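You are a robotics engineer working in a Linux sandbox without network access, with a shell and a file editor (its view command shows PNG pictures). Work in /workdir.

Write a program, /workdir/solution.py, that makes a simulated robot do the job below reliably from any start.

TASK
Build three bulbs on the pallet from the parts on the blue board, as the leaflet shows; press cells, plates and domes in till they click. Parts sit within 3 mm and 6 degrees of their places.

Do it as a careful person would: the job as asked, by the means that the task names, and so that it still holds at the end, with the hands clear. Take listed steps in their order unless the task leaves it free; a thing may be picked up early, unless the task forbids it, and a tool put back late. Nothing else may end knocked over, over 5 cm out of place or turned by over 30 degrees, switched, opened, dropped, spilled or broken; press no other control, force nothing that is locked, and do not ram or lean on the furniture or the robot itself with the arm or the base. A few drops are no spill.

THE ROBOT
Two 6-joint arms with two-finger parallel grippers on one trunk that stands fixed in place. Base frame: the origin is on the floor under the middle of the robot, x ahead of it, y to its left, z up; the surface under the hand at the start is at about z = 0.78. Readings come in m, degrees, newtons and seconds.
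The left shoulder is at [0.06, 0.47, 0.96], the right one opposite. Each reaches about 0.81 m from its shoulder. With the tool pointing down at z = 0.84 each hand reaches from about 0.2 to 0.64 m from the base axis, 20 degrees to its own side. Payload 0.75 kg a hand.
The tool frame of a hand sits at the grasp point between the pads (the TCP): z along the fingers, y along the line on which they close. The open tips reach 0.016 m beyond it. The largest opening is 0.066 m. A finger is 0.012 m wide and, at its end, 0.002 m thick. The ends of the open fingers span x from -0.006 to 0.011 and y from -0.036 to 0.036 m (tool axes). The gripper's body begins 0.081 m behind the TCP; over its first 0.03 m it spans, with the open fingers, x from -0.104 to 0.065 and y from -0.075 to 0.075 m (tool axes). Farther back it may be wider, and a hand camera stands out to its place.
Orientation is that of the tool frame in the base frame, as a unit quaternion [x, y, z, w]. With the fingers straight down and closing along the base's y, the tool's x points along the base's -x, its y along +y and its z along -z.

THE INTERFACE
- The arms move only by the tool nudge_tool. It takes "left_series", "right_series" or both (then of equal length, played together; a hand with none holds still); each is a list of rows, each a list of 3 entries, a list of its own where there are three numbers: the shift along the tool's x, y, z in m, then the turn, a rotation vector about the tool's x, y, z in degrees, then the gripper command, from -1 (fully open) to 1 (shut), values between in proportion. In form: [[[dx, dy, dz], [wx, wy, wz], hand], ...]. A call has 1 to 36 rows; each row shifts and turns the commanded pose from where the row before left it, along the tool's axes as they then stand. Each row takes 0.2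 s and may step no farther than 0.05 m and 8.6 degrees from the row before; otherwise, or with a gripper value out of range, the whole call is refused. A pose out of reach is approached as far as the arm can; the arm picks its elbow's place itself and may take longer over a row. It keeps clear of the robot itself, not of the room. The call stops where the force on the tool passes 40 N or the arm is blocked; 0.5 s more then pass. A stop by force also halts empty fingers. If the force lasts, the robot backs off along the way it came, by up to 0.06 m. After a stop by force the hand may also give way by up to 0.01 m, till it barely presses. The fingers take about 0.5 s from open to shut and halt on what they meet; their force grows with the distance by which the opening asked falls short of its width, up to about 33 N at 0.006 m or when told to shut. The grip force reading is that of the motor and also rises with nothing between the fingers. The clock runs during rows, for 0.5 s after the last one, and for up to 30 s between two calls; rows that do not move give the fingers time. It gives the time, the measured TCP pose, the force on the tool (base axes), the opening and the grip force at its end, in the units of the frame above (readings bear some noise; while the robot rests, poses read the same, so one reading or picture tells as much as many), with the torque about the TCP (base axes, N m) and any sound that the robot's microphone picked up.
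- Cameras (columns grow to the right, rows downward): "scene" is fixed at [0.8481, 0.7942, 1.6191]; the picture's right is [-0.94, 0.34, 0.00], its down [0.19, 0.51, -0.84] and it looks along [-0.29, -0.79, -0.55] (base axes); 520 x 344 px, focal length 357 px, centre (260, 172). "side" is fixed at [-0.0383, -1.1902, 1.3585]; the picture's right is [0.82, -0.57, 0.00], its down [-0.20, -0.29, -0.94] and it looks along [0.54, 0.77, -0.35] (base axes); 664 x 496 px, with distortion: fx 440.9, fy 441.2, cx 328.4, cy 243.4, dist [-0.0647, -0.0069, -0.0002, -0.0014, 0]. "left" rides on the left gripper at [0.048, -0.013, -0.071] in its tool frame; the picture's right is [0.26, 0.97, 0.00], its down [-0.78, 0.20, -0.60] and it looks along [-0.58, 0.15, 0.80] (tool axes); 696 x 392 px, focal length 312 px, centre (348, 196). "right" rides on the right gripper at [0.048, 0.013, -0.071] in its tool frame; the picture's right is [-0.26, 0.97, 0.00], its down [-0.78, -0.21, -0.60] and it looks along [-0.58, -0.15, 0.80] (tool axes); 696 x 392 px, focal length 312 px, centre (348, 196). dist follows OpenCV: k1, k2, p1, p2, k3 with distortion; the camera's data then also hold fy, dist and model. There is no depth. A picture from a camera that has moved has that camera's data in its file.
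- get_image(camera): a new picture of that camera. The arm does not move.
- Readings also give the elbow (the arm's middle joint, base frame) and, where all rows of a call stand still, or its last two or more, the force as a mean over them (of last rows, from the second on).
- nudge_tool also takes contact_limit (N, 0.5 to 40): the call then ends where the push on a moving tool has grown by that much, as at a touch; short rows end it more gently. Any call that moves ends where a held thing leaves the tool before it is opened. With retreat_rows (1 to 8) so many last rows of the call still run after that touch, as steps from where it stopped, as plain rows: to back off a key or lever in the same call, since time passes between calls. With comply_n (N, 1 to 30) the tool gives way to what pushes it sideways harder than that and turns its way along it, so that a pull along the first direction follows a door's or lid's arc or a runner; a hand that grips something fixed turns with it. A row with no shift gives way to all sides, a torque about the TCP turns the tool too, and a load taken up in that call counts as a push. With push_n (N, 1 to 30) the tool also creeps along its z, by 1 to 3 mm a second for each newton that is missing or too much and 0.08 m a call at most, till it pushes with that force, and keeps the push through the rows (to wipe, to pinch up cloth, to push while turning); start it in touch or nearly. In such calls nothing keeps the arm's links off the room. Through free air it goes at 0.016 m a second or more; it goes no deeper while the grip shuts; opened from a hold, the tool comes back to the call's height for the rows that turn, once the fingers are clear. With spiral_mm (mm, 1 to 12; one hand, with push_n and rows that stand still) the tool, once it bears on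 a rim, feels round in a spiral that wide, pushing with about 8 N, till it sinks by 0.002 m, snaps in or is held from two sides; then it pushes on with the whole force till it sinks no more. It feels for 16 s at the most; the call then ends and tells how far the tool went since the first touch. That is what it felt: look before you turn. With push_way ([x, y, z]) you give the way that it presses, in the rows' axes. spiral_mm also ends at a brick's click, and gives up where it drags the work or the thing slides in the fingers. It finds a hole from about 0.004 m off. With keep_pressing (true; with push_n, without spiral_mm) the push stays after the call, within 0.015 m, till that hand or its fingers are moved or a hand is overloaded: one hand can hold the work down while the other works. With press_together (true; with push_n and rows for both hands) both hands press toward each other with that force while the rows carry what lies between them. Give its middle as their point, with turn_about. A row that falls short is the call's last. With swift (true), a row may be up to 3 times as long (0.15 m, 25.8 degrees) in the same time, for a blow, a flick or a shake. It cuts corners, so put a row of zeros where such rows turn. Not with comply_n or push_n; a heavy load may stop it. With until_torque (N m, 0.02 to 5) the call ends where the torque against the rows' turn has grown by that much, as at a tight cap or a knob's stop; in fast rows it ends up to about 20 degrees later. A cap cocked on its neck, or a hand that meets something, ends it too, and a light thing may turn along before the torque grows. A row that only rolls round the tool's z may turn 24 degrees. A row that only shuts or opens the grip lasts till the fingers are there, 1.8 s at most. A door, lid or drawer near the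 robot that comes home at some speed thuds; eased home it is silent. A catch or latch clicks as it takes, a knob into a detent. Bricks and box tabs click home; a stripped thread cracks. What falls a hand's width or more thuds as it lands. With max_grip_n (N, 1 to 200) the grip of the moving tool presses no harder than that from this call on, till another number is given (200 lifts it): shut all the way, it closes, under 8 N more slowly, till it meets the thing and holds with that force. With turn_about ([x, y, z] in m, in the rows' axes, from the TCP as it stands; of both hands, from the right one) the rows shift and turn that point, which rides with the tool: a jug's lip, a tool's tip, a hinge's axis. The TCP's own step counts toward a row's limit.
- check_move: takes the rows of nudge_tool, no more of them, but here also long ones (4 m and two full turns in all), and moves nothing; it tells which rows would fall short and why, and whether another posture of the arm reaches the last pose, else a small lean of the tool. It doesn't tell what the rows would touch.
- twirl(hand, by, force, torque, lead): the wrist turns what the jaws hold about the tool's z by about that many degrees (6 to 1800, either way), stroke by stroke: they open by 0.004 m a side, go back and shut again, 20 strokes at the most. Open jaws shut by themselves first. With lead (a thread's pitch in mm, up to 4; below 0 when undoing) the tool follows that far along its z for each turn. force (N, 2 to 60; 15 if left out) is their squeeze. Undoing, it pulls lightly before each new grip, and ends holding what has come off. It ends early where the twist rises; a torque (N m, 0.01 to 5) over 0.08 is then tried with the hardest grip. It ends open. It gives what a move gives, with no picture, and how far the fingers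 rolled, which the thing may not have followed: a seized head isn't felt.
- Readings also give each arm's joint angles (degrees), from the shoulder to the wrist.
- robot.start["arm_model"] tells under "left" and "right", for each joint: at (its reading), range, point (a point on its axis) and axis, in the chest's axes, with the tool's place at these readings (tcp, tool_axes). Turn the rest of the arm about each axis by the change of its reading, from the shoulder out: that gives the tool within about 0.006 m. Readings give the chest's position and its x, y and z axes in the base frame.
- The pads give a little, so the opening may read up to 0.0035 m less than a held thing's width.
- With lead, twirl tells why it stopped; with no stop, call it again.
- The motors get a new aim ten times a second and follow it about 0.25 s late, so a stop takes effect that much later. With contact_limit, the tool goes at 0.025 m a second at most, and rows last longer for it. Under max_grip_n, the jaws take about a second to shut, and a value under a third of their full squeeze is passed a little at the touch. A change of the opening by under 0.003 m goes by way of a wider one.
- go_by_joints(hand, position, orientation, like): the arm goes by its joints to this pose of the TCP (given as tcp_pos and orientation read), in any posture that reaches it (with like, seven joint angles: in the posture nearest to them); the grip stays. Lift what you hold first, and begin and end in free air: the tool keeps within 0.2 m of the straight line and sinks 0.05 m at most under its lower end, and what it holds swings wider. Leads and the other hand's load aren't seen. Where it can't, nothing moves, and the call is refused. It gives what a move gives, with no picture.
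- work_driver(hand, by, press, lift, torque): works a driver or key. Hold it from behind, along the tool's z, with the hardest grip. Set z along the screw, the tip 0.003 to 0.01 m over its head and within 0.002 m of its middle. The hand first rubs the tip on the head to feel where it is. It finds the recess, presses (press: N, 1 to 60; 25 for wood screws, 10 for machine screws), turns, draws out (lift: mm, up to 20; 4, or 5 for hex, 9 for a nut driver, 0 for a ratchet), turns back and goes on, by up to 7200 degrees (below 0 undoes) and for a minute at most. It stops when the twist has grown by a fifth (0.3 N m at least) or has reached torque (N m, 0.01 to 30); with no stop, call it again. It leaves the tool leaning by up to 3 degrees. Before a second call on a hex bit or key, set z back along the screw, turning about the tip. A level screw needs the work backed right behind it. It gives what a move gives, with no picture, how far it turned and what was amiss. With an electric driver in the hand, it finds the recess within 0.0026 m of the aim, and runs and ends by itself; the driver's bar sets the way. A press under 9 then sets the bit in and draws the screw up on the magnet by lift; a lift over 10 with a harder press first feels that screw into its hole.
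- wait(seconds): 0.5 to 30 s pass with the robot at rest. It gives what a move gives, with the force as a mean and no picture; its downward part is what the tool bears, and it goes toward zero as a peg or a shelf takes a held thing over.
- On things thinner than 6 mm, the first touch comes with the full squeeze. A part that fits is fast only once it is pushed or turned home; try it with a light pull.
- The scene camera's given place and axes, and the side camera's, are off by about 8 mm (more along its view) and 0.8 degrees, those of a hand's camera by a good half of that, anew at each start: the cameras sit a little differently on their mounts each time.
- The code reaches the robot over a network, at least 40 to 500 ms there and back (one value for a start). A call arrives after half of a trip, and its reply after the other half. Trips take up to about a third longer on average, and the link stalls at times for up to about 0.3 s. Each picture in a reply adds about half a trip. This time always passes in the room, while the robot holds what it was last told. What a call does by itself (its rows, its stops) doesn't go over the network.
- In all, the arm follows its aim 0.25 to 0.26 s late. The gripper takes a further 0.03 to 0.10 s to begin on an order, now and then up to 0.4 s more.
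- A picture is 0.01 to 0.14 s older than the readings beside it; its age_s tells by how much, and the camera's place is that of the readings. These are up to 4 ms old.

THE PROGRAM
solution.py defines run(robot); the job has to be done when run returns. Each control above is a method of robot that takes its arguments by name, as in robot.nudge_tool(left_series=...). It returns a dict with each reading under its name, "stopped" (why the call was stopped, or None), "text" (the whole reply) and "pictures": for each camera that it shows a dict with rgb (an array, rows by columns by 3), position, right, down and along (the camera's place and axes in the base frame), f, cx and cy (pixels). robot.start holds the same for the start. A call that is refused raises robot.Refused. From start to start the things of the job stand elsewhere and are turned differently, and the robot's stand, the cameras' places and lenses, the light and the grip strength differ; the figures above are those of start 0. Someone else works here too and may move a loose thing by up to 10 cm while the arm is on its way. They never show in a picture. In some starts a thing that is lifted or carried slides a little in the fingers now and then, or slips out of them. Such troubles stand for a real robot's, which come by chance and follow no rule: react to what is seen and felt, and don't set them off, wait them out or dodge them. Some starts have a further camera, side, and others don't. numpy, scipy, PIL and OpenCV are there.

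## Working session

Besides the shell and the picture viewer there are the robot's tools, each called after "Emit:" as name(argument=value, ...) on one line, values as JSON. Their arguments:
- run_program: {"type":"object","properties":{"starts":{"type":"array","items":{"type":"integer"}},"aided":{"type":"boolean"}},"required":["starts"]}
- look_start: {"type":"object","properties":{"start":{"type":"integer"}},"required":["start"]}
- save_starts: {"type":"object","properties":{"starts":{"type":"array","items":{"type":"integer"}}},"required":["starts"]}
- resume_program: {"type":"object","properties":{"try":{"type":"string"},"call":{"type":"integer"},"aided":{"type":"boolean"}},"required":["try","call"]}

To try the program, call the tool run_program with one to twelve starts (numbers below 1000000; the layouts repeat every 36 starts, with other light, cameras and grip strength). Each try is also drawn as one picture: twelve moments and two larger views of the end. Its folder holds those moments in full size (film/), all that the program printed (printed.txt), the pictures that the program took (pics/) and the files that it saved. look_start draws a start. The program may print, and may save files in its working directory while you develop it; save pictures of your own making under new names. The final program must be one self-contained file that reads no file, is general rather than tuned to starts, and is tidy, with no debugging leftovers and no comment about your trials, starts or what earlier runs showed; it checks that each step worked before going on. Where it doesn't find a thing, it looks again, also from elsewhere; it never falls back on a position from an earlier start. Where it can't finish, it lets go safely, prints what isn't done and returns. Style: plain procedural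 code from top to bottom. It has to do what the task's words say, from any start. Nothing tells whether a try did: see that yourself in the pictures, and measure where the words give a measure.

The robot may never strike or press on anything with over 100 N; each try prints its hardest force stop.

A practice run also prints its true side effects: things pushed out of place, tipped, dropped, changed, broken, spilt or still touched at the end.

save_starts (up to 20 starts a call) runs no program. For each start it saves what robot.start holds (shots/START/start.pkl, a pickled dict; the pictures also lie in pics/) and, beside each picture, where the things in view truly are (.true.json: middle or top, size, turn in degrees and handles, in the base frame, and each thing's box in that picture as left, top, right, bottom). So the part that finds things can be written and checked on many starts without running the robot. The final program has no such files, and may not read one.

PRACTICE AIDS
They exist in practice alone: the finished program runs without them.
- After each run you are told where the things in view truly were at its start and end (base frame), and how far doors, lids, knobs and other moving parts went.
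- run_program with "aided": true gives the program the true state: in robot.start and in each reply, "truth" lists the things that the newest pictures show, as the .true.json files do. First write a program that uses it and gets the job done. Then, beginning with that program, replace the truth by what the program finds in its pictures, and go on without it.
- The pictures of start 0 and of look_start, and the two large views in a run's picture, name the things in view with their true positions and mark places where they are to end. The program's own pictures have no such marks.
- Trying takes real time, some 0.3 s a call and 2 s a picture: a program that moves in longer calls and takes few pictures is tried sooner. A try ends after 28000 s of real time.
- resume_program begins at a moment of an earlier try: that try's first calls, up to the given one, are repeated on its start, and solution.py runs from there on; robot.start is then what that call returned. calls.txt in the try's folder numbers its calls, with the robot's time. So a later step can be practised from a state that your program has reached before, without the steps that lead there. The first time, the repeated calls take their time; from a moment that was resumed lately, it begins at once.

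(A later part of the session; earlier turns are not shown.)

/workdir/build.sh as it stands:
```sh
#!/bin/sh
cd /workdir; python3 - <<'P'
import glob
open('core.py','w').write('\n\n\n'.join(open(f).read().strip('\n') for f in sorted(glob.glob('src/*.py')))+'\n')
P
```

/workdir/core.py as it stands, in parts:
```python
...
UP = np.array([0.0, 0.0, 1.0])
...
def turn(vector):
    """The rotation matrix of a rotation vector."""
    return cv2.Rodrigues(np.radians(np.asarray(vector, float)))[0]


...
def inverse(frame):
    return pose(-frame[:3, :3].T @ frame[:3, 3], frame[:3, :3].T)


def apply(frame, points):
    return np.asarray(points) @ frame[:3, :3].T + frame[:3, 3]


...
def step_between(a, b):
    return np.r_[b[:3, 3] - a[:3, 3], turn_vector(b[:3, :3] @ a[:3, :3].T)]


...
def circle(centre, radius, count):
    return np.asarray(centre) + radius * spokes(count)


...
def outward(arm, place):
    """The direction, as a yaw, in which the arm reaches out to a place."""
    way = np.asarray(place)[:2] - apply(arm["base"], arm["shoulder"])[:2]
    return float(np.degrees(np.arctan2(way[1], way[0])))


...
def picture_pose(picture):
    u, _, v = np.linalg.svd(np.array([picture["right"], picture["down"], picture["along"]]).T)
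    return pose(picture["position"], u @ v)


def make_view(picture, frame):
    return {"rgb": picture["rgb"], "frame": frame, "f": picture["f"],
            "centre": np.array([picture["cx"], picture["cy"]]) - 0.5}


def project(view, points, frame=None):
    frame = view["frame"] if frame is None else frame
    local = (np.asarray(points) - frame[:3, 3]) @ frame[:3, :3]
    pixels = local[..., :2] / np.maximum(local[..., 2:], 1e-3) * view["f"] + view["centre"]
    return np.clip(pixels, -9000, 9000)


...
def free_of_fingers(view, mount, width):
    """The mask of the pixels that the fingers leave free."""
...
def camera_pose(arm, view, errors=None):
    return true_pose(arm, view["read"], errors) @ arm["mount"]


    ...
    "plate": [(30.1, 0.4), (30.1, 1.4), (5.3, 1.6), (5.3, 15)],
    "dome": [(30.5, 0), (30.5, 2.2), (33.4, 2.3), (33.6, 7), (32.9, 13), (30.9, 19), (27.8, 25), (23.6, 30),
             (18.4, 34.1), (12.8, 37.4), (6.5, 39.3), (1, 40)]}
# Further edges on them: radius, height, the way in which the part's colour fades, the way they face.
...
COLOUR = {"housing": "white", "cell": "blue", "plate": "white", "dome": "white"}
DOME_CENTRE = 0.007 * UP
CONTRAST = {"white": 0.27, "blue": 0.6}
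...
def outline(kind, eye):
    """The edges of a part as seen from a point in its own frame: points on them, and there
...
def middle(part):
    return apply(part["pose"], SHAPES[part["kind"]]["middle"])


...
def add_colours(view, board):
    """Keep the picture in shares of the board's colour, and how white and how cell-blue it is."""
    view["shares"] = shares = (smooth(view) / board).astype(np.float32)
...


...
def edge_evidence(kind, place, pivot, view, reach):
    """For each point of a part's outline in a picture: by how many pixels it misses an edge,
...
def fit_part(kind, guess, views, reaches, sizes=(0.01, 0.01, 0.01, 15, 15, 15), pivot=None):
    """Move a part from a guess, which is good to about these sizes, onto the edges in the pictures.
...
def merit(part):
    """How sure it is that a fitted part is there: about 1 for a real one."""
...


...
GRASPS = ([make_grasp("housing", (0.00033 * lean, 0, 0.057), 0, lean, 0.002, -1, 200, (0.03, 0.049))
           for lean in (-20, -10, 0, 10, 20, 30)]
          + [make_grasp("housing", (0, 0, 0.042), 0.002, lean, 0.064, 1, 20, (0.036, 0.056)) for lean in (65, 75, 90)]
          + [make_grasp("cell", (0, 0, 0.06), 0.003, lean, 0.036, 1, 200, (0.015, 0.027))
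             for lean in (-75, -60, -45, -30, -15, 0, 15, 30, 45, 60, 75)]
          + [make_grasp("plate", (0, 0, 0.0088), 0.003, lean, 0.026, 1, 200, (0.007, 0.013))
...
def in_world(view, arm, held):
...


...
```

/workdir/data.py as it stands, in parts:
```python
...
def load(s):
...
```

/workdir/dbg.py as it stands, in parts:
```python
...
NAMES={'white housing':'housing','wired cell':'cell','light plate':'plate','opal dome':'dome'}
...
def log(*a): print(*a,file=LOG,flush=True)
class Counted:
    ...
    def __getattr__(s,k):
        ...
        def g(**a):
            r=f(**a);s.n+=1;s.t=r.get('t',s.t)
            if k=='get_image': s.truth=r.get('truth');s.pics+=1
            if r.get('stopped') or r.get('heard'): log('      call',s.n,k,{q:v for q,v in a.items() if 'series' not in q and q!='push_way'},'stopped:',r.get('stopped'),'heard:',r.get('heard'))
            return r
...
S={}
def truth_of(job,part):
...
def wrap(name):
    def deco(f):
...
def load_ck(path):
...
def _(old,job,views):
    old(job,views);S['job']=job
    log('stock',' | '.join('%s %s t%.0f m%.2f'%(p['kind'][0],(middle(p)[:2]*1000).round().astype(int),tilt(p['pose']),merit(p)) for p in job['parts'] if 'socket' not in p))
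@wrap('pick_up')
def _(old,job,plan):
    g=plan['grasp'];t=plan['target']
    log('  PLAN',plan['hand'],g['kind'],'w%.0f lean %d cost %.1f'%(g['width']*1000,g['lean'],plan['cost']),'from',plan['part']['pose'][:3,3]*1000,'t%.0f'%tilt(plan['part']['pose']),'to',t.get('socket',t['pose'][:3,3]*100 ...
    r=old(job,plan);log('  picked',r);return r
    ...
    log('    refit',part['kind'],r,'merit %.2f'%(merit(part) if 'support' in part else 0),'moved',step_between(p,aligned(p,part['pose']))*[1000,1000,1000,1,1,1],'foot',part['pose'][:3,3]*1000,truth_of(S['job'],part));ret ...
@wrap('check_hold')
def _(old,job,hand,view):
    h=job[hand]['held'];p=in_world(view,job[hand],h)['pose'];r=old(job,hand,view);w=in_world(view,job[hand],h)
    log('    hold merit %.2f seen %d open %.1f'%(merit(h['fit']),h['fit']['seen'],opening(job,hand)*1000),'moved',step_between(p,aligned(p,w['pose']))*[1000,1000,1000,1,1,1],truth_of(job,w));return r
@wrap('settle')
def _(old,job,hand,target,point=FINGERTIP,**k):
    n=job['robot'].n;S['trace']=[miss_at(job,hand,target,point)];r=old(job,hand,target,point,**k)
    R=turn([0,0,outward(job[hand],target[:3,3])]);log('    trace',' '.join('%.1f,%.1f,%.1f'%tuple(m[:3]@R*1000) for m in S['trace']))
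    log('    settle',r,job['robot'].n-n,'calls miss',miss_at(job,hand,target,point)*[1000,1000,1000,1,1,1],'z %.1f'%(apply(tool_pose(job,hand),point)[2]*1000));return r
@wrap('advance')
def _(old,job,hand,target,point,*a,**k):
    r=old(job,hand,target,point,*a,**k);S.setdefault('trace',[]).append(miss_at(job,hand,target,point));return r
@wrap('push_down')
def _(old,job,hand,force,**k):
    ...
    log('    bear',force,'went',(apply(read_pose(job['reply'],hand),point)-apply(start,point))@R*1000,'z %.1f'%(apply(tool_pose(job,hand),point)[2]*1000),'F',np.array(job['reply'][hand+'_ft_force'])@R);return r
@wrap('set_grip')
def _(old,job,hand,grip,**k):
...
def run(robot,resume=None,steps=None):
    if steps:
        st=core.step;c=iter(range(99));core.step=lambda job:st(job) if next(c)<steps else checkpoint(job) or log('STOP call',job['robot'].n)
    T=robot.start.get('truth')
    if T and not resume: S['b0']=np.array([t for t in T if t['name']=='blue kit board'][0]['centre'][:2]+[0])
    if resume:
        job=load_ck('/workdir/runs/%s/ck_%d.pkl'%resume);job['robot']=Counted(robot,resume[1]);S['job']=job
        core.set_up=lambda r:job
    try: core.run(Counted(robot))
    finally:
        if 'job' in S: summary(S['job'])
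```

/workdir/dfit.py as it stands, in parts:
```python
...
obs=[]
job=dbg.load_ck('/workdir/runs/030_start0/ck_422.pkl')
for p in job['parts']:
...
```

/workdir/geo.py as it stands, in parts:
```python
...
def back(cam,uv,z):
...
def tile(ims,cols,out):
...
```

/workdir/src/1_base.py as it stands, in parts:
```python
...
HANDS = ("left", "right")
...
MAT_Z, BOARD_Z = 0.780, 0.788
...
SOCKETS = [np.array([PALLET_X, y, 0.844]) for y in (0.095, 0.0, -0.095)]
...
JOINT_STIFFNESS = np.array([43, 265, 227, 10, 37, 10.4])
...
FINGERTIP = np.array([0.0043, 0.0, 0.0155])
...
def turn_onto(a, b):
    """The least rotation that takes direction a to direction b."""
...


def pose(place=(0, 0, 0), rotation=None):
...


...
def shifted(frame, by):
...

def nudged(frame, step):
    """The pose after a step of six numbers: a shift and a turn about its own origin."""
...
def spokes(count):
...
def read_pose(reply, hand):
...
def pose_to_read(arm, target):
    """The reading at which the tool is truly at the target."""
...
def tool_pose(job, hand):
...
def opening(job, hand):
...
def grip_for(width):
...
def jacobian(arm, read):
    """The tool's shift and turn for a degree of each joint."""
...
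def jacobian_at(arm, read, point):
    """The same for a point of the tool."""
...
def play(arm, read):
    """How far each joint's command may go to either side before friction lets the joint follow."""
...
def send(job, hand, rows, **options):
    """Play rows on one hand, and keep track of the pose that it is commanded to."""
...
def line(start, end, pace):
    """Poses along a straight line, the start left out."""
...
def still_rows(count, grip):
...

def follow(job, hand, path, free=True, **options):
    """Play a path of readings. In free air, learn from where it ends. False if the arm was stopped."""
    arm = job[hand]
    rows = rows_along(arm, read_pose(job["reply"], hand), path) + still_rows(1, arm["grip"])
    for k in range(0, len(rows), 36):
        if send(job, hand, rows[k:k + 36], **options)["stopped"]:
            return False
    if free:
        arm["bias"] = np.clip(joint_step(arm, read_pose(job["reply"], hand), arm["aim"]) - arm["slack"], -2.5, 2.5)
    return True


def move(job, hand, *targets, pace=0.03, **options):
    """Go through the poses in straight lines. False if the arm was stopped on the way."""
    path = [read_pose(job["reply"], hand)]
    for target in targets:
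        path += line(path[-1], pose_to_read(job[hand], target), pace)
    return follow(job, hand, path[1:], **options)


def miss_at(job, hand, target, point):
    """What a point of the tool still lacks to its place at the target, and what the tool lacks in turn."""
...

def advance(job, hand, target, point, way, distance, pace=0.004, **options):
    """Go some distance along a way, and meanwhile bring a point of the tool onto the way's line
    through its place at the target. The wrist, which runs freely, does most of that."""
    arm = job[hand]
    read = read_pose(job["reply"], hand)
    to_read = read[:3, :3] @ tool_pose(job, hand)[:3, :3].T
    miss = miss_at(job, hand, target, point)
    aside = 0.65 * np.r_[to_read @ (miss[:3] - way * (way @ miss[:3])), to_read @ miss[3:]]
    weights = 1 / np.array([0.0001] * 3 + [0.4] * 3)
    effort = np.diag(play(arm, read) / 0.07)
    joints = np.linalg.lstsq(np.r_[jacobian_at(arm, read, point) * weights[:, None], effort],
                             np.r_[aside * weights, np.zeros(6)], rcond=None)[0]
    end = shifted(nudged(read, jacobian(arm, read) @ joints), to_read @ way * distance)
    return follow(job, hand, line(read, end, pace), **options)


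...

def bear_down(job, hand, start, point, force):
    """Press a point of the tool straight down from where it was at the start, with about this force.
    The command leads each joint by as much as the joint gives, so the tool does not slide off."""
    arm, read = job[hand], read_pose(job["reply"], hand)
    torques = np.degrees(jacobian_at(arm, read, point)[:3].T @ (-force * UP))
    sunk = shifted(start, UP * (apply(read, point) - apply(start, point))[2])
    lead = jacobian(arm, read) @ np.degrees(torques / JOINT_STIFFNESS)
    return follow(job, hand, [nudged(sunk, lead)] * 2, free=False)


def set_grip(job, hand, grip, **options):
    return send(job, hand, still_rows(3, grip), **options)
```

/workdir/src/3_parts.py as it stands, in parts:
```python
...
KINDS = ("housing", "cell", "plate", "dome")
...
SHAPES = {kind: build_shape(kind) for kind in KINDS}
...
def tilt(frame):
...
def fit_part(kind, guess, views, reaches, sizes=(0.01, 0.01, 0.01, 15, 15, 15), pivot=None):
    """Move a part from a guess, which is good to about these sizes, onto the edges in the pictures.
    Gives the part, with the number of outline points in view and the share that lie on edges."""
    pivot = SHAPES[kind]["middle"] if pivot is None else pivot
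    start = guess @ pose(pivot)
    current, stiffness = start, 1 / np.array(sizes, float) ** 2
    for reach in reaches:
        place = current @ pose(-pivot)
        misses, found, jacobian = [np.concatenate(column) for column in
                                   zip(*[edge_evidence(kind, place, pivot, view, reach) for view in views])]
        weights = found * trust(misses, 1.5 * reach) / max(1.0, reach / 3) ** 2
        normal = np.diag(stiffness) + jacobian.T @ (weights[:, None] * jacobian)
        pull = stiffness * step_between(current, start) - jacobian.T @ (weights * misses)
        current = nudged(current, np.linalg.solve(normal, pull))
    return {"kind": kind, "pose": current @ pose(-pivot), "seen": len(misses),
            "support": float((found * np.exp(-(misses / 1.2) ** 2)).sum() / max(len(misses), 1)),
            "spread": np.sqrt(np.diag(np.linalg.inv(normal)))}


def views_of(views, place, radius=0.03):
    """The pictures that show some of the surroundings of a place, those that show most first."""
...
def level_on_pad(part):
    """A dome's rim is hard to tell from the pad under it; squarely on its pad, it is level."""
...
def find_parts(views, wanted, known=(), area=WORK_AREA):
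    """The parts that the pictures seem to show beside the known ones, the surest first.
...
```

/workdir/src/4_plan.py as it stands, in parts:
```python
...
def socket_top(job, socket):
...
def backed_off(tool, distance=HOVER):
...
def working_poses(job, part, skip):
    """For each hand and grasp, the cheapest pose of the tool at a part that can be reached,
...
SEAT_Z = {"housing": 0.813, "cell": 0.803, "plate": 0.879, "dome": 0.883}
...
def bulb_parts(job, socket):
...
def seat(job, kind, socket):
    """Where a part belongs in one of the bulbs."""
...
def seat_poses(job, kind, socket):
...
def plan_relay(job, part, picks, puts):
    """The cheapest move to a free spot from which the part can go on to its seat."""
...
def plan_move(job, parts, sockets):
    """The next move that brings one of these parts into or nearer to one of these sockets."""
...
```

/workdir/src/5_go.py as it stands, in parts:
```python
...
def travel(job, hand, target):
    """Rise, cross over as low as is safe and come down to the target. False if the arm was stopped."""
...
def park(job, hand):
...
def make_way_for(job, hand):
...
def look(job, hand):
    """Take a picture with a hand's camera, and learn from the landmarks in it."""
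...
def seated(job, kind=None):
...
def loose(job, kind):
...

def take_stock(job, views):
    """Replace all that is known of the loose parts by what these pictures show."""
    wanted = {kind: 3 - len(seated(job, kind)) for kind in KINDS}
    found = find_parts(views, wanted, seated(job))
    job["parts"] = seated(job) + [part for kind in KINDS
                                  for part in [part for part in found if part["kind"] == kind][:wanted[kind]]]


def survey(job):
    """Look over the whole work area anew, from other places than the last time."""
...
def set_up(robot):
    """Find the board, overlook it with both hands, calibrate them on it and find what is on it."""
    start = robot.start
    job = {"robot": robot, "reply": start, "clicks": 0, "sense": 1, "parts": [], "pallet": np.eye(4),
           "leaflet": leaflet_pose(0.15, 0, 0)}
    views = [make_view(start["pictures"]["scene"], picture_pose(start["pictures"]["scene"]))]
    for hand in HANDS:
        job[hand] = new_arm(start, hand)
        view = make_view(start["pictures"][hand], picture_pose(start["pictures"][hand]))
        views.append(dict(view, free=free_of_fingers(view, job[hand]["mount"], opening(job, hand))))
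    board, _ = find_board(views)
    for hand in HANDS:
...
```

```bash
cd /workdir; python3 - <<'E'
s=open('src/3_parts.py').read()
s=s.replace('''    "dome": [(30.5, 0), (30.5, 2.2), (33.4, 2.3), (33.6, 7), (32.9, 13), (30.9, 19), (27.8, 25), (23.6, 30),
             (18.4, 34.1), (12.8, 37.4), (6.5, 39.3), (1, 40)]}''','''    "dome": [(30.5, 0), (30.5, 3.4), (33.5, 3.5), (33.7, 8.2), (33, 14.2), (31, 20.2), (27.9, 26.2), (23.7, 31.2),
             (18.5, 35.3), (12.8, 38.6), (6.5, 40.5), (1, 41.2)]}''').replace("DOME_CENTRE = 0.007 * UP","DOME_CENTRE = 0.008 * UP")
open('src/3_parts.py','w').write(s)
E
./build.sh; cat > off.py <<'E'
"""offline helpers: rebuild views from a run's pictures"""
import sys,pickle,glob,os,json
os.chdir('/workdir/v');sys.path.insert(0,'/workdir')
import dbg,core,geo
from core import *
from PIL import Image
np.set_printoptions(precision=1,suppress=True,linewidth=170,floatmode='fixed')
def rundir(r): return glob.glob('/workdir/runs/%s'%r)[0]
def ck(r,n): return dbg.load_ck('%s/ck_%d.pkl'%(rundir(r),n))
def view_of(job,r,num,width=.066):
    f=glob.glob('%s/pics/%03d_*.png'%(rundir(r),num))[0];hand=f[:-4].split('_')[-1];arm=job[hand]
    pic=json.load(open(f[:-4]+'.json'));pic['rgb']=np.array(Image.open(f).convert('RGB'))
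    v=make_view(pic,None);v.update(hand=hand,width=width,read=picture_pose(pic)@inverse(arm['read_mount']))
    v.update(frame=camera_pose(arm,v),free=free_of_fingers(v,arm['mount'],width));add_colours(v,arm['board']);return v
def draw(v,parts,s=3,crop=None,r=.055,size=400):
    im=cv2.resize(v['rgb'],None,fx=s,fy=s,interpolation=cv2.INTER_CUBIC)
    for p in parts:
        P,_=outline(p['kind'],apply(inverse(p['pose']),v['frame'][:3,3]))
        for u in (project(v,apply(p['pose'],P))+.5)*s-.5: cv2.circle(im,tuple(int(round(a)) for a in u),max(1,s-1),(255,0,0),-1)
    if crop is not None:
        u=project(v,crop)*s;R=int(r*v['f']/((crop-v['frame'][:3,3])@v['frame'][:3,2])*s)
        im=cv2.resize(cv2.getRectSubPix(im,(2*R,2*R),(float(u[0]),float(u[1]))),(size,size),interpolation=cv2.INTER_AREA)
    return im
E
cat runs/030_start0/pics/394_right.json; cat > t1.py <<'E'
from off import *
job=ck('030_start0',357);ims=[]
for num,lean,w in ((394,15,.0609),(397,15,.0609),(416,0,.0603),(418,0,.0603),(452,0,.0606),(454,0,.0606)):
    v=view_of(job,'030_start0',num,w);g=[g for g in GRASPS if g['kind']=='dome' and g['lean']==lean][0]
    job['right']['held']=h={'kind':'dome','pose':inverse(g['tool']),'grasp':g}
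    dbg._=None
    guess=in_world(v,job['right'],h)['pose']
    p=fit_part('dome',guess,[v],(24,16,10,6,4,2,2),(.003,)*3+(.5,)*3,g['spot'])
    m,f,_=edge_evidence('dome',p['pose'],g['spot'],v,5)
    print(num,merit(p),p['seen'],np.round(m[f],1))
    ims.append(draw(v,[p],crop=middle(p),r=.045))
geo.tile(ims,3,'/workdir/v/m.png')
E
OMP_NUM_THREADS=1 python3 t1.py
```

```text
{"position": [0.4468, -0.4833, 0.9288], "right": [0.9951, 0.0489, 0.0863], "down": [-0.011, -0.8106, 0.5854], "along": [0.0986, -0.5835, -0.8062], "f": 312.2, "cx": 348.0, "cy": 196.0, "age_s": 0.034}394 0.4808595781887289 69 [ 1.7  1.2  0.3 -0.5 -0.9 -1.9 -2.8 -2.8 -3.1 -3.6 -2.5 -1.8 -1.5 -1.0 -0.2  0.1  3.2  2.2  0.6  1.3  1.6  1.9  2.0  2.2  2.4  2.1  1.9  0.4  1.0  1.2  1.2  1.2  1.3
  0.7 -0.6 -0.5 -0.2 -0.1 -0.1  0.1  0.2  0.0 -0.1 -0.4 -0.3 -0.4 -0.5 -0.5 -0.3 -0.2 -0.4  0.4  1.2  1.1  1.2  1.0 -0.1 -0.8  2.2  2.9  2.3  2.3  1.6  1.0 -0.2 -0.6]
397 0.43479382470729744 69 [ 0.7  0.4 -0.6 -1.5 -2.6 -1.9 -0.6 -0.0  0.5  1.7 -4.0  2.3  4.0  0.9  1.3  1.0 -0.3  0.3  2.2  2.3  2.0  1.8 -0.8 -0.7 -0.7 -0.5 -0.6  1.1  1.0  0.7  0.2  0.1 -0.2
 -0.1 -0.2 -0.0  0.0 -0.2 -0.0  0.7 -0.2  1.1  1.6  1.1  1.0  0.3  0.0 -0.8 -1.0]
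416 0.44747606282083024 65 [-0.2 -1.1 -1.6 -1.0  1.1  1.1  0.5  0.3  0.3  1.3  1.8  2.2  3.2  3.5 -1.3  0.7 -0.7  0.1 -0.1  0.3  1.2  0.8 -3.4 -1.5  2.4  1.8 -0.7 -0.7 -0.7 -0.7 -1.5 -0.9  1.1
  1.2  0.6  0.6  0.7 -0.3 -0.1 -0.7 -0.6 -0.1  2.1  2.1  2.6  1.4  1.2 -0.5  1.3  1.4  0.2  0.4 -0.8 -1.0]
418 0.511772235344396 65 [-1.8 -4.3 -0.0 -1.2 -2.1 -2.5 -3.3 -3.4 -3.3 -2.8  2.7  2.7  2.3  1.6 -0.5 -0.1 -0.3  1.4  1.5  1.1  0.3  0.6  0.9  1.3  1.8 -2.8  5.1  1.3  1.4  1.2  0.9 -0.2 -0.4
 -0.2 -0.4 -0.2 -0.2  0.2  0.1 -0.0 -0.1 -0.1 -0.6 -0.5 -0.5 -4.8  0.3  0.1  0.4  0.2  1.0  2.9  2.9  1.9 -0.3 -0.0  0.1]
452 0.513829600710487 65 [ 0.0 -0.4 -0.9 -1.1 -1.5 -1.9 -1.9 -1.9 -2.0 -1.6 -1.5 -1.4 -0.8  1.8  1.9  1.5  0.8  0.0  0.2  1.0  1.2  2.6  1.5  2.1  2.5  2.3  1.7  0.0  0.4  0.9  1.2  1.3  1.0
  1.8  1.6  1.6  1.1 -0.9 -0.6 -0.4 -0.6 -0.4 -0.5 -0.0 -0.0  0.1  0.0 -0.1 -0.8 -0.8 -0.9 -0.8 -0.2  1.5  1.2  1.7  0.4  0.2  0.2  1.8  2.0  1.0  0.9 -0.3 -0.6]
454 0.5570691168724597 65 [ 0.5  0.0 -0.5 -0.6 -1.0 -1.5 -1.5 -1.1 -4.4 -1.1 -0.5  1.8 -1.2  1.9  1.4  0.2  0.3  0.9  1.5  0.6  1.5  2.1  2.0  0.3  0.4  1.0  1.3  1.5  1.3  1.6  1.6  1.0 -0.2
 -0.5 -0.1 -0.3 -0.4 -0.2 -0.2 -0.0  0.2  0.1 -0.0 -0.2 -0.8 -0.5 -0.2 -0.2  1.6  1.5  0.3  0.1  0.0  2.2  1.3  1.1 -0.0 -0.4]
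```

View /workdir/v/m.png

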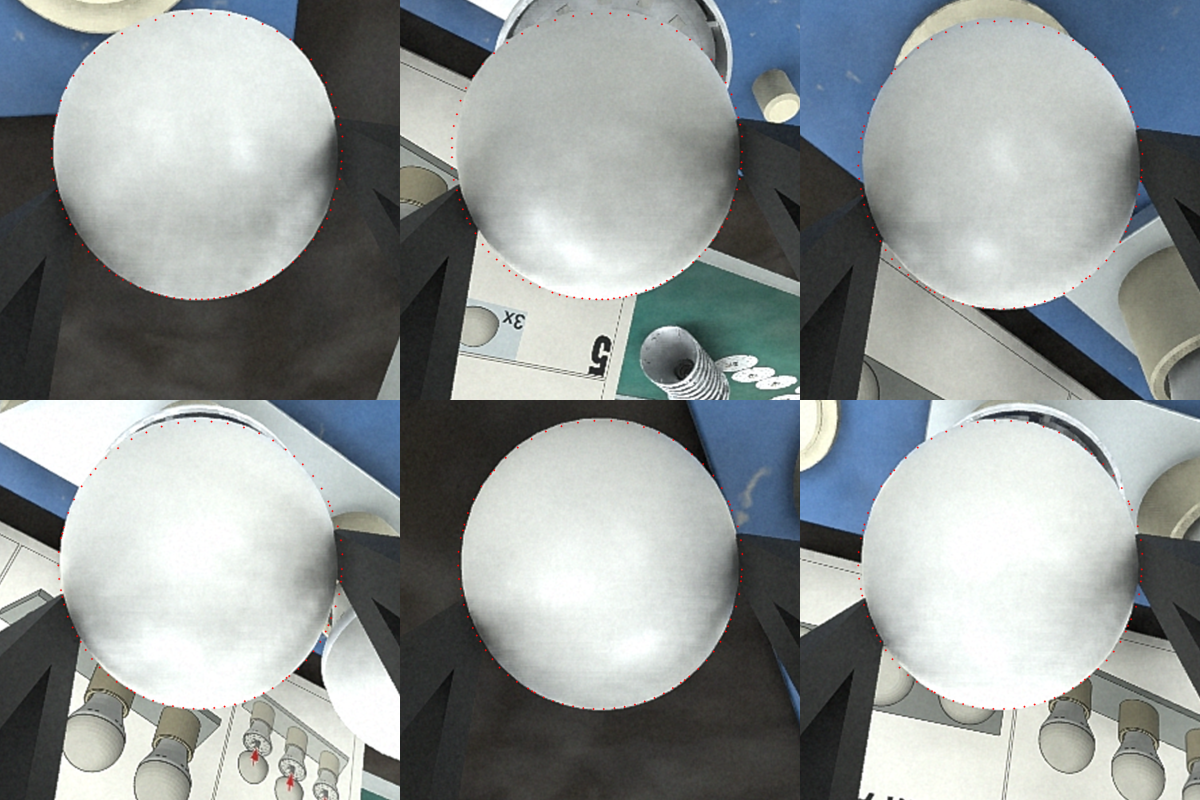

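```bash
cd /workdir; python3 - <<'E'
s=open('src/1_base.py').read()
a=s.index('def advance');b=s.index('def bear_down')
s=s[:a]+'''def advance(job, hand, target, point, way, distance, free=True):
    """Go some distance along a way, and meanwhile bring a point of the tool onto the way's line
    through its place at the target. The wrist, which runs freely, does most of that."""
    arm = job[hand]
    read = read_pose(job["reply"], hand)
    to_read = read[:3, :3] @ tool_pose(job, hand)[:3, :3].T
    miss = miss_at(job, hand, target, point)
    aside = miss[:3] - way * (way @ miss[:3])
    gain = 0.9 if np.linalg.norm(aside) > 0.005 else 0.65
    weights = 1 / np.array([0.0001] * 3 + [0.4] * 3)
    joints = np.linalg.lstsq(np.r_[jacobian_at(arm, read, point) * weights[:, None], np.diag(play(arm, read) / 0.07)],
                             np.r_[gain * np.r_[to_read @ aside, to_read @ miss[3:]] * weights, np.zeros(6)],
                             rcond=None)[0]
    end = shifted(nudged(read, jacobian(arm, read) @ joints), to_read @ way * distance)
    return follow(job, hand, line(read, end, max(0.004, abs(distance) / 6)), free)


def settle(job, hand, target, point, way, within, tries, free=True):
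    """Bring a point of the tool to its place along a way: within so much aside, and so much along.
    False if the arm is stopped or something holds it up."""
    stalls, before = 0, np.inf
    for _ in range(tries):
        miss = miss_at(job, hand, target, point)
        along = way @ miss[:3]
        there = abs(along) < within[1]
        if there and np.linalg.norm(miss[:3] - along * way) < within[0] and np.linalg.norm(miss[3:]) < 1.8:
            break
        stalls, before = (stalls + 1 if along > max(0.003, before - 0.001) else 0), along
        distance = 0.0 if there else max(np.clip(0.8 * along, -0.012, 0.012), along - 0.018)
        if stalls > 1 or not advance(job, hand, target, point, way, distance, free):
            return False
    return True


'''+s[b:]
s=s.replace('''def follow(job, hand, path, free=True, **options):''','''def follow(job, hand, path, free=True):''').replace('''rows[k:k + 36], **options)["stopped"]''','''rows[k:k + 36])["stopped"]''')
s=s.replace('''def move(job, hand, *targets, pace=0.03, **options):''','''def move(job, hand, *targets, pace):''').replace("return follow(job, hand, path[1:], **options)","return follow(job, hand, path[1:])")
a=s.index('def bear_down');b=s.index('def set_grip')
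s=s[:a]+'''def bear_down(job, hand, target, point, force):
    """Press a point of the tool straight down, over its place at the target, with about this force.
    The command leads each joint by as much as the joint gives, so that the tool does not slide off."""
    arm, read = job[hand], read_pose(job["reply"], hand)
    level = pose_to_read(arm, shifted(target, -UP * miss_at(job, hand, target, point)[2]))
    torques = np.degrees(jacobian_at(arm, read, point)[:3].T @ (-force * UP))
    return follow(job, hand, [nudged(level, jacobian(arm, read) @ np.degrees(torques / JOINT_STIFFNESS))] * 2, False)


'''+s[b:]
open('src/1_base.py','w').write(s)

s=open('src/3_parts.py').read()
s=s.replace('''    return {"kind": kind, "pose": current @ pose(-pivot), "seen": len(misses),
            "support": float((found * np.exp(-(misses / 1.2) ** 2)).sum() / max(len(misses), 1)),
            "spread": np.sqrt(np.diag(np.linalg.inv(normal)))}''','''    allowed = np.maximum(1.2, 0.0006 * np.linalg.norm(jacobian[:, :3], axis=1))
    return {"kind": kind, "pose": current @ pose(-pivot), "seen": len(misses),
            "support": float((found * np.exp(-(misses / allowed) ** 2)).sum() / max(len(misses), 1))}''')
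open('src/3_parts.py','w').write(s)
E
cat > src/6_do.py <<'E'
# ---------------------------------------------------------------- picking up

def aligned(frame, onto):
    """The frame moved onto another's origin and axis, with as little spin as can be."""
    return pose(onto[:3, 3], turn_onto(frame[:3, 2], onto[:3, 2]) @ frame[:3, :3])


def forget(job, part):
    job["parts"] = [other for other in job["parts"] if other is not part]


def refit(part, view):
    """Sharpen a part's pose with a new picture. False if it does not show the part there."""
    fits = [fit_part(part["kind"], part["pose"], [view], reaches, (0.004, 0.004, 0.003, 5, 5, 5))
            for reaches in ((16, 12, 8, 5, 3, 2, 2), (5, 3, 2, 2))]
    fit = max(fits, key=merit)
    if merit(fit) < 0.55:
        return False
    views = [view] + (part.get("views", [])[:5] if np.linalg.norm(middle(fit) - middle(part)) < 0.003 else [])
    part.update(level_on_pad(fit_part(part["kind"], fit["pose"], views, (3, 2, 2), (0.002, 0.002, 0.002, 3, 3, 3))),
                views=views)
    return True


def is_holding(job, hand):
    low, high = job[hand]["held"]["grasp"]["reads"]
    return low < opening(job, hand) < high


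def check_hold(job, hand):
    """Measure how the part sits in the fingers. It is taken to have slid only if that fits clearly better."""
    held = job[hand]["held"]
    view = dict(look(job, hand), frame=job[hand]["mount"])
    swing = 0.5 if held["kind"] == "dome" else 6
    fits = [fit_part(held["kind"], held["pose"], [view], reaches, (shift, 0.0007, shift, swing, swing, swing),
                     held["grasp"]["spot"])
            for shift, reaches in ((0.001, (4, 3, 2, 2)), (0.003, (12, 8, 5, 3, 2, 2)), (0.006, (30, 20, 12, 7, 4, 2, 2)))]
    fit = held["fit"] = max(fits, key=lambda fit: merit(fit) + 0.08 * (fit is fits[0]))
    if merit(fit) > 0.4:
        held["pose"] = fit["pose"]


def let_go(job, hand, width):
    """Open the fingers and draw them back."""
    job[hand]["held"] = None
    set_grip(job, hand, grip_for(width))
    tool = tool_pose(job, hand)
    clear = shifted(backed_off(tool, 0.01), 0.01 * UP)
    move(job, hand, clear, shifted(backed_off(clear, 0.025), 0.015 * UP), pace=0.008)


def pick_up(job, plan):
    """Look at the part once more, grip it and lift it. True if it is then in the hand."""
    hand, grasp, part = plan["hand"], plan["grasp"], plan["part"]
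    job[hand]["grip"] = grip_for(grasp["width"])
    planned = plan["pick"] @ inverse(grasp["tool"])
    if not travel(job, hand, backed_off(plan["pick"])) or not refit(part, look(job, hand)):
        job["in doubt"] = True
        return False
    frame = aligned(planned, part["pose"])
    if np.linalg.norm(apply(frame, grasp["spot"]) - apply(planned, grasp["spot"])) > 0.008:
        return False
    tool = frame @ grasp["tool"]
    if settle(job, hand, tool, FINGERTIP, tool[:3, 2], (0.0013, 0.0015), 9):
        set_grip(job, hand, grasp["grip"], max_grip_n=grasp["force"])
        tool = tool_pose(job, hand)
        job[hand]["held"] = {"kind": part["kind"], "pose": inverse(tool) @ frame, "grasp": grasp}
        if is_holding(job, hand) and move(job, hand, shifted(tool, 0.04 * UP), pace=0.007) and is_holding(job, hand):
            forget(job, part)
            check_hold(job, hand)
            return True
    let_go(job, hand, grasp["width"])
    job["in doubt"] = True
    return False


# ---------------------------------------------------------------- putting down

RIM_Z = SEAT_Z["housing"] + SHAPES["housing"]["height"]
# How high each part's foot is when it has just been lined up with its seat, and where it can be pressed.
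LINED_UP_Z = {"housing": 0.826, "cell": 0.826, "plate": 0.888, "dome": 0.889}
PRESS_HEIGHT = {"cell": 0.073, "plate": 0.015, "dome": 0.04}


def held_pose(job, hand):
    return tool_pose(job, hand) @ job[hand]["held"]["pose"]


def tool_for(job, plan, height):
    """The tool's pose at which the held part is upright over its target, its foot at this height."""
    held = job[plan["hand"]]["held"]["pose"]
    return aligned(plan["put"] @ held, pose([*plan["target"]["pose"][:2, 3], height])) @ inverse(held)


def lower(job, plan, height, within, tries, free=True):
    hand = plan["hand"]
    return settle(job, hand, tool_for(job, plan, height), job[hand]["held"]["pose"][:3, 3], -UP, within, tries, free)


def feel_in(job, hand):
    """Let the held part feel its way into its seat, in a small spiral."""
    way = (tool_pose(job, hand)[:3, :3].T @ -UP).tolist()
    send(job, hand, still_rows(8, job[hand]["grip"]), push_n=3, push_way=way, spiral_mm=4)


def press(job, hand, target, point, forces):
    """Press a point of the tool down to its place at the target, harder and harder, till something clicks."""
    clicks = job["clicks"]
    for force in forces:
        if (not bear_down(job, hand, target, point, force) or job["clicks"] > clicks
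                or miss_at(job, hand, target, point)[2] > 0.004):
            break


def bring_over(job, plan):
    """Carry the part to just above its target, and measure its hold again there. False if that fails."""
    hand, target = plan["hand"], plan["target"]
    height = BOARD_Z if "socket" not in target else SOCKETS[0][2] if target["kind"] == "housing" else RIM_Z
    if not travel(job, hand, tool_for(job, plan, height + 0.02)) or not is_holding(job, hand):
        return False
    check_hold(job, hand)
    return True


def put_in(job, plan, attempt):
    """Lower the held part to its target; press a plate or a dome till it clicks. True if it may be let go."""
    hand, kind, clicks = plan["hand"], plan["target"]["kind"], job["clicks"]
    if "socket" not in plan["target"]:
        lower(job, plan, BOARD_Z + 0.004, (0.002, 0.002), 6)
        lower(job, plan, BOARD_Z - 0.0005, (0.003, 0.001), 3, free=False)
        return held_pose(job, hand)[2, 3] < BOARD_Z + 0.004
    if kind == "cell":
        return lower(job, plan, LINED_UP_Z[kind], (0.002, 0.002), 9)
    if kind == "housing":
        lower(job, plan, LINED_UP_Z[kind], (0.0012, 0.002), 8)
        feel_in(job, hand)
        return held_pose(job, hand)[2, 3] < SEAT_Z[kind] + 0.003
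    lower(job, plan, LINED_UP_Z[kind], (0.0008, 0.0016), 10)
    if attempt % 2:
        feel_in(job, hand)
    else:
        lower(job, plan, SEAT_Z[kind] + 0.002, (0.003, 0.002), 1, free=False)
    if job["clicks"] == clicks and is_holding(job, hand):
        press(job, hand, tool_for(job, plan, SEAT_Z[kind]), job[hand]["held"]["pose"][:3, 3], (2, 3, 5, 8, 11))
    return job["clicks"] > clicks


def is_in_seat(part, seat_pose):
    miss = part["pose"][:3, 3] - seat_pose[:3, 3]
    return np.linalg.norm(miss[:2]) < 0.003 and abs(miss[2]) < 0.004 and tilt(part["pose"]) < 5


def put_down(job, plan):
    """Put the held part at its target, let go and see where it has come to rest."""
    hand, target, clicks = plan["hand"], plan["target"], job["clicks"]
    for attempt in range(4):
        if not is_holding(job, hand) or bring_over(job, plan) and put_in(job, plan, attempt):
            break
    lost = not is_holding(job, hand)
    part = dict(target, pose=aligned(held_pose(job, hand), target["pose"]))
    let_go(job, hand, opening(job, hand) + 0.007 if target["kind"] == "cell" and not lost else plan["grasp"]["width"])
    part["home"] = job["clicks"] > clicks
    if lost and not part["home"]:
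        job["in doubt"] = True
        return
    job["parts"].append(part)
    if "socket" not in part or part["kind"] == "housing":
        seen = refit(part, look(job, hand))
        part["home"] = seen and is_in_seat(part, target["pose"])
        if not part["home"]:
            part.pop("socket", None)
        job["in doubt"] |= not seen


def press_home(job, part):
    """Press on a part's top with shut fingers. If it does not click, it counts as loose again."""
    top = shifted(seat(job, part["kind"], part["socket"])["pose"], PRESS_HEIGHT[part["kind"]] * UP)
    poses = working_poses(job, {"kind": "press", "pose": shifted(top, 0.006 * UP)}, bulb_parts(job, part["socket"]))
    clicks = job["clicks"]
    if poses:
        (hand, _), (_, tool) = min(poses.items(), key=lambda item: item[1][0] + GRASPS[item[0][1]]["cost"])
        make_way_for(job, hand)
        job[hand]["grip"] = 1.0
        if travel(job, hand, shifted(tool, 0.02 * UP)):
            settle(job, hand, tool, FINGERTIP, -UP, (0.0015, 0.002), 6)
            press(job, hand, shifted(tool, -0.006 * UP), FINGERTIP, (2, 3, 5, 8, 12, 16))
            move(job, hand, shifted(tool, 0.03 * UP), pace=0.01)
    part["home"] = job["clicks"] > clicks
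    if not part["home"]:
        del part["socket"]
        job["in doubt"] = True
E
cat > src/7_run.py <<'E'
# ---------------------------------------------------------------- the job

def open_sockets(job, kind):
    return [socket for socket in range(3) if all(part["socket"] != socket for part in seated(job, kind))]


def step(job):
    """Do the next thing that is to be done. False if there is none."""
    for part in seated(job):
        if not part["home"]:
            press_home(job, part)
            return True
    kind = next((kind for kind in KINDS if open_sockets(job, kind)), None)
    if kind is None:
        return False
    plan = None
    if not job["in doubt"] and loose(job, kind):
        plan = plan_rescue(job, kind) or plan_move(job, loose(job, kind), open_sockets(job, kind))
    if plan is None:
        survey(job)
        job["surveys"] += 1
        return job["surveys"] < 3
    make_way_for(job, plan["hand"])
    if pick_up(job, plan):
        job["surveys"] = 0
        put_down(job, plan)
    return True


def run(robot):
    job = set_up(robot)
    for _ in range(36):
        if not step(job):
            break
    for hand in HANDS:
        park(job, hand)
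E
python3 - <<'E'
s=open('/workdir/src/5_go.py').read()
s=s.replace('''    take_stock(job, views)


def set_up''','''    take_stock(job, views)
    job["in doubt"] = False


def set_up''').replace('''"clicks": 0, "sense": 1,''','''"clicks": 0, "sense": 1, "in doubt": False, "surveys": 0,''')
s=s.replace('''    found = find_parts(views, wanted, seated(job))
''','''    found = find_on_pallet(job, views)
    found += find_parts(views, wanted, seated(job) + found)
''').replace('''def take_stock''','''def find_on_pallet(job, views):
    """The parts that lie in or on their seats without having been put there."""
    kind = next(kind for kind in KINDS if open_sockets(job, kind))
    found = []
    for socket in open_sockets(job, kind):
        target = seat(job, kind, socket)
        near = views_of(views, middle(target))[:6]
        guesses = [nudged(target["pose"], np.r_[0, 0, 0.004, lean]) for lean in np.r_[[UP * 0], 12 * spokes(6)]]
        part = max([fit_part(kind, guess, near, (8, 6, 4, 3, 2, 2)) for guess in guesses], key=merit)
        if merit(part) > 0.7:
            if is_in_seat(part, target["pose"]):
                part.update(socket=socket, home=kind == "housing")
            found.append(dict(part, views=near))
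    return found


def take_stock''')
open('/workdir/src/5_go.py','w').write(s)
s=open('/workdir/src/4_plan.py').read()
s+='''

def plan_rescue(job, kind):
    """A move that fetches a later part from where the seated parts of this kind would shut it in."""
    later = dict(job, parts=job["parts"] + [seat(job, kind, socket) for socket in open_sockets(job, kind)])
    for part in job["parts"]:
        if "socket" in part or part["kind"] == kind or np.linalg.norm(middle(part)[:2] - socket_top(job, 1)[:2]) > 0.25:
            continue
        now, then = [working_poses(state, part, [part]) for state in (job, later)]
        if now and min([cost for cost, _ in then.values()], default=np.inf) > min(cost for cost, _ in now.values()) + 4:
            plan = plan_relay(later, part, now, seat_poses(later, part["kind"], 1))
            if plan["cost"] < np.inf:
                return dict(plan, part=part)
    return None
'''
open('/workdir/src/4_plan.py','w').write(s)
E
./build.sh; cat pl.py
```

```text
from data import *
import time,sys
from multiprocessing import Pool
def one(s):
    job,T=load(s);colours(job);V=job['survey'];P=find_parts(V,dict.fromkeys(KINDS,3))
    job['parts']=[p for k in KINDS for p in [q for q in P if q['kind']==k][:3]];job['pallet']=np.eye(4);job['leaflet']=find_leaflet(V)
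    o=['== %d'%s,'  pcb err '+str([int((np.degrees(np.arctan2(p['pose'][1,0],p['pose'][0,0]))-min(T,key=lambda t:np.linalg.norm(t['c']-middle(p)))['yaw']+180)%360-180) for p in job['parts'] if p['kind']=='cell' and tilt(p['pose'])<9])]
    for k in KINDS:
        l=[];t0=time.time()
        for it in range(8):
            loose=[p for p in job['parts'] if p['kind']==k and 'socket' not in p];so=[i for i in range(3) if not any(p['kind']==k for p in bulb_parts(job,i))]
            if not loose or not so: break
            m=plan_move(job,loose,so)
            if not m: l.append('NONE');break
            l.append('%s%s t%d>%s L%d c%.0f'%(m['hand'][0],'N' if m['grasp']['width']==.062 else '',tilt(m['part']['pose']),m['target'].get('socket',m['target']['pose'][:2,3].round(2)),m['grasp']['lean'],m['cost']))
            m['part'].update(m['target']);m['part'].pop('sided',0)
        o.append('  %s %.0fs: '%(k,time.time()-t0)+' | '.join(l))
    return '\n'.join(o)
if __name__=='__main__':
    cv2.setNumThreads(1)
    for o in Pool(2).imap(one,STARTS): print(o)
```

```bash
cd /workdir; python3 - <<'E'
s=open('dbg.py').read()
s=s.replace("if k=='get_image': s.truth=r.get('truth');s.pics+=1","if k=='get_image': s.truth=r.get('truth');s.pics+=1;jumps(s.truth,r)")
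s=s.replace("S={}\n","""S={}
def jumps(T,r):
    seen=S.setdefault('seen',{})
    for t in T or []:
        if 'centre' not in t or 'b0' not in S or not (t['name'] in NAMES or t['name'] in('bulb pallet','blue kit board','bulb leaflet')): continue
        c=np.array(t['centre'])-S['b0'];L=seen.setdefault(t['name'],[]);job=S.get('job')
        if job and any(job[h]['held'] and np.linalg.norm(tool_pose(job,h)[:3,3]-c)<.075 for h in HANDS): continue
        if not any(np.linalg.norm(c-d)<(.006 if t['name'] in NAMES else .0025) for d in L):
            L.append(c)
            if job and not (t['name'] in NAMES and np.hypot(*(np.array(SOCKETS)-c)[:,:2].T).min()<.003): log('      NEW',t['name'],c*1000,'tilt',t['tilt'],'yaw',t['yaw'])
""")
a=s.index("@wrap('check_hold')");b=s.index("@wrap('advance')")
s=s[:a]+'''@wrap('check_hold')
def _(old,job,hand):
    h=job[hand]['held'];p=h['pose'];r=old(job,hand);w=dict(h,pose=held_pose(job,hand))
    log('    hold pic %d merit %.2f seen %d open %.1f'%(job['robot'].pics,merit(h['fit']),h['fit']['seen'],opening(job,hand)*1000),'moved',step_between(p,aligned(p,h['pose']))*[1000,1000,1000,1,1,1],truth_of(job,w));return r
@wrap('settle')
def _(old,job,hand,target,point,*a,**k):
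    n=job['robot'].n;S['trace']=[miss_at(job,hand,target,point)];r=old(job,hand,target,point,*a,**k)
    R=turn([0,0,outward(job[hand],target[:3,3])]);log('    trace',' '.join('%.1f,%.1f,%.1f'%tuple(m[:3]@R*1000) for m in S['trace']))
    log('    settle',r,job['robot'].n-n,'calls miss',miss_at(job,hand,target,point)*[1000,1000,1000,1,1,1],'z %.1f'%(apply(tool_pose(job,hand),point)[2]*1000));return r
'''+s[b:]
a=s.index("@wrap('push_down')");b=s.index("@wrap('set_grip')")
s=s[:a]+'''@wrap('feel_in')
def _(old,job,hand):
    a=held_pose(job,hand);r=old(job,hand);R=turn([0,0,outward(job[hand],a[:3,3])])
    log('    spiral went',(held_pose(job,hand)-a)[:3,3]@R*1000,'z %.1f'%(held_pose(job,hand)[2,3]*1000),'F',job['reply'][hand+'_ft_force']);return r
@wrap('bear_down')
def _(old,job,hand,target,point,force):
    r=old(job,hand,target,point,force);R=turn([0,0,outward(job[hand],tool_pose(job,hand)[:3,3])])
    log('    bear',force,'miss',miss_at(job,hand,target,point)[:3]@R*1000,'F',np.array(job['reply'][hand+'_ft_force'])@R);return r
@wrap('put_in')
def _(old,job,plan,attempt):
    r=old(job,plan,attempt);log('  PUT',plan['target']['kind'],'attempt',attempt,r);return r
@wrap('press_home')
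def _(old,job,part):
    old(job,part);log('  PRESS',part['kind'],part['home'])
@wrap('survey')
def _(old,job):
    log('  SURVEY');old(job)
@wrap('calibrate')
def _(old,arm,views):
    r=old(arm,views);log('  calibrate',r,arm['errors'][:6]);return r
'''+s[b:]
s=s.replace("""' | '.join('%s %s t%.0f m%.2f'%(p['kind'][0],(middle(p)[:2]*1000).round().astype(int),tilt(p['pose']),merit(p)) for p in job['parts'] if 'socket' not in p))""","""' | '.join('%s %s t%.0f m%.2f'%(p['kind'][0],(middle(p)[:2]*1000).round().astype(int),tilt(p['pose']),merit(p)) for p in job['parts'] if 'socket' not in p))
    for name,L in S.get('seen',{}).items():
        for c in L if name in NAMES and 'first' not in S else []:
            if not any(p['kind']==NAMES[name] and np.linalg.norm(middle(p)-c)<.012 for p in job['parts']): log('  MISSED',name,c*1000)
    S['first']=1""")
s=s.replace("""    if T and not resume: S['b0']=np.array([t for t in T if t['name']=='blue kit board'][0]['centre'][:2]+[0])""","""    if T and not resume: S['b0']=np.array([t for t in T if t['name']=='blue kit board'][0]['centre'][:2]+[0]);jumps(T,None);log('board',S['b0']*1000)""")
open('dbg.py','w').write(s)
E
cat > solution.py <<'E'
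import sys
sys.path.insert(0,'/workdir')
import dbg
def run(robot): dbg.run(robot)
E
cat > t1.py <<'E'
from off import *
import time
for r,n in (('024_start9',44),('024_start0',44),('030_start0',244)):
    job=ck(r,n);t=time.time()
    kind=next(k for k in KINDS if open_sockets(job,k))
    print(plan_rescue(job,kind),time.time()-t)
    V={id(v):v for p in job['parts'] for v in p['views']};V=list(V.values())
    print([ (p['kind'],merit(p)) for p in find_on_pallet(job,V)],time.time()-t)
E
OMP_NUM_THREADS=1 python3 t1.py; python3 -m pyflakes core.py 2>&1 | head
```

```text
None 2.722846031188965
[] 3.8106164932250977
None 2.959030866622925
[] 3.988776922225952
None 0.4270932674407959
[] 1.032911777496338
python3.13: No module named pyflakes
```

```bash
cd /workdir; cat solution.py; ./build.sh; python3 -c "import core; print('ok')"
```

```text
import sys
sys.path.insert(0,'/workdir')
import dbg
def run(robot): dbg.run(robot)
ok
```

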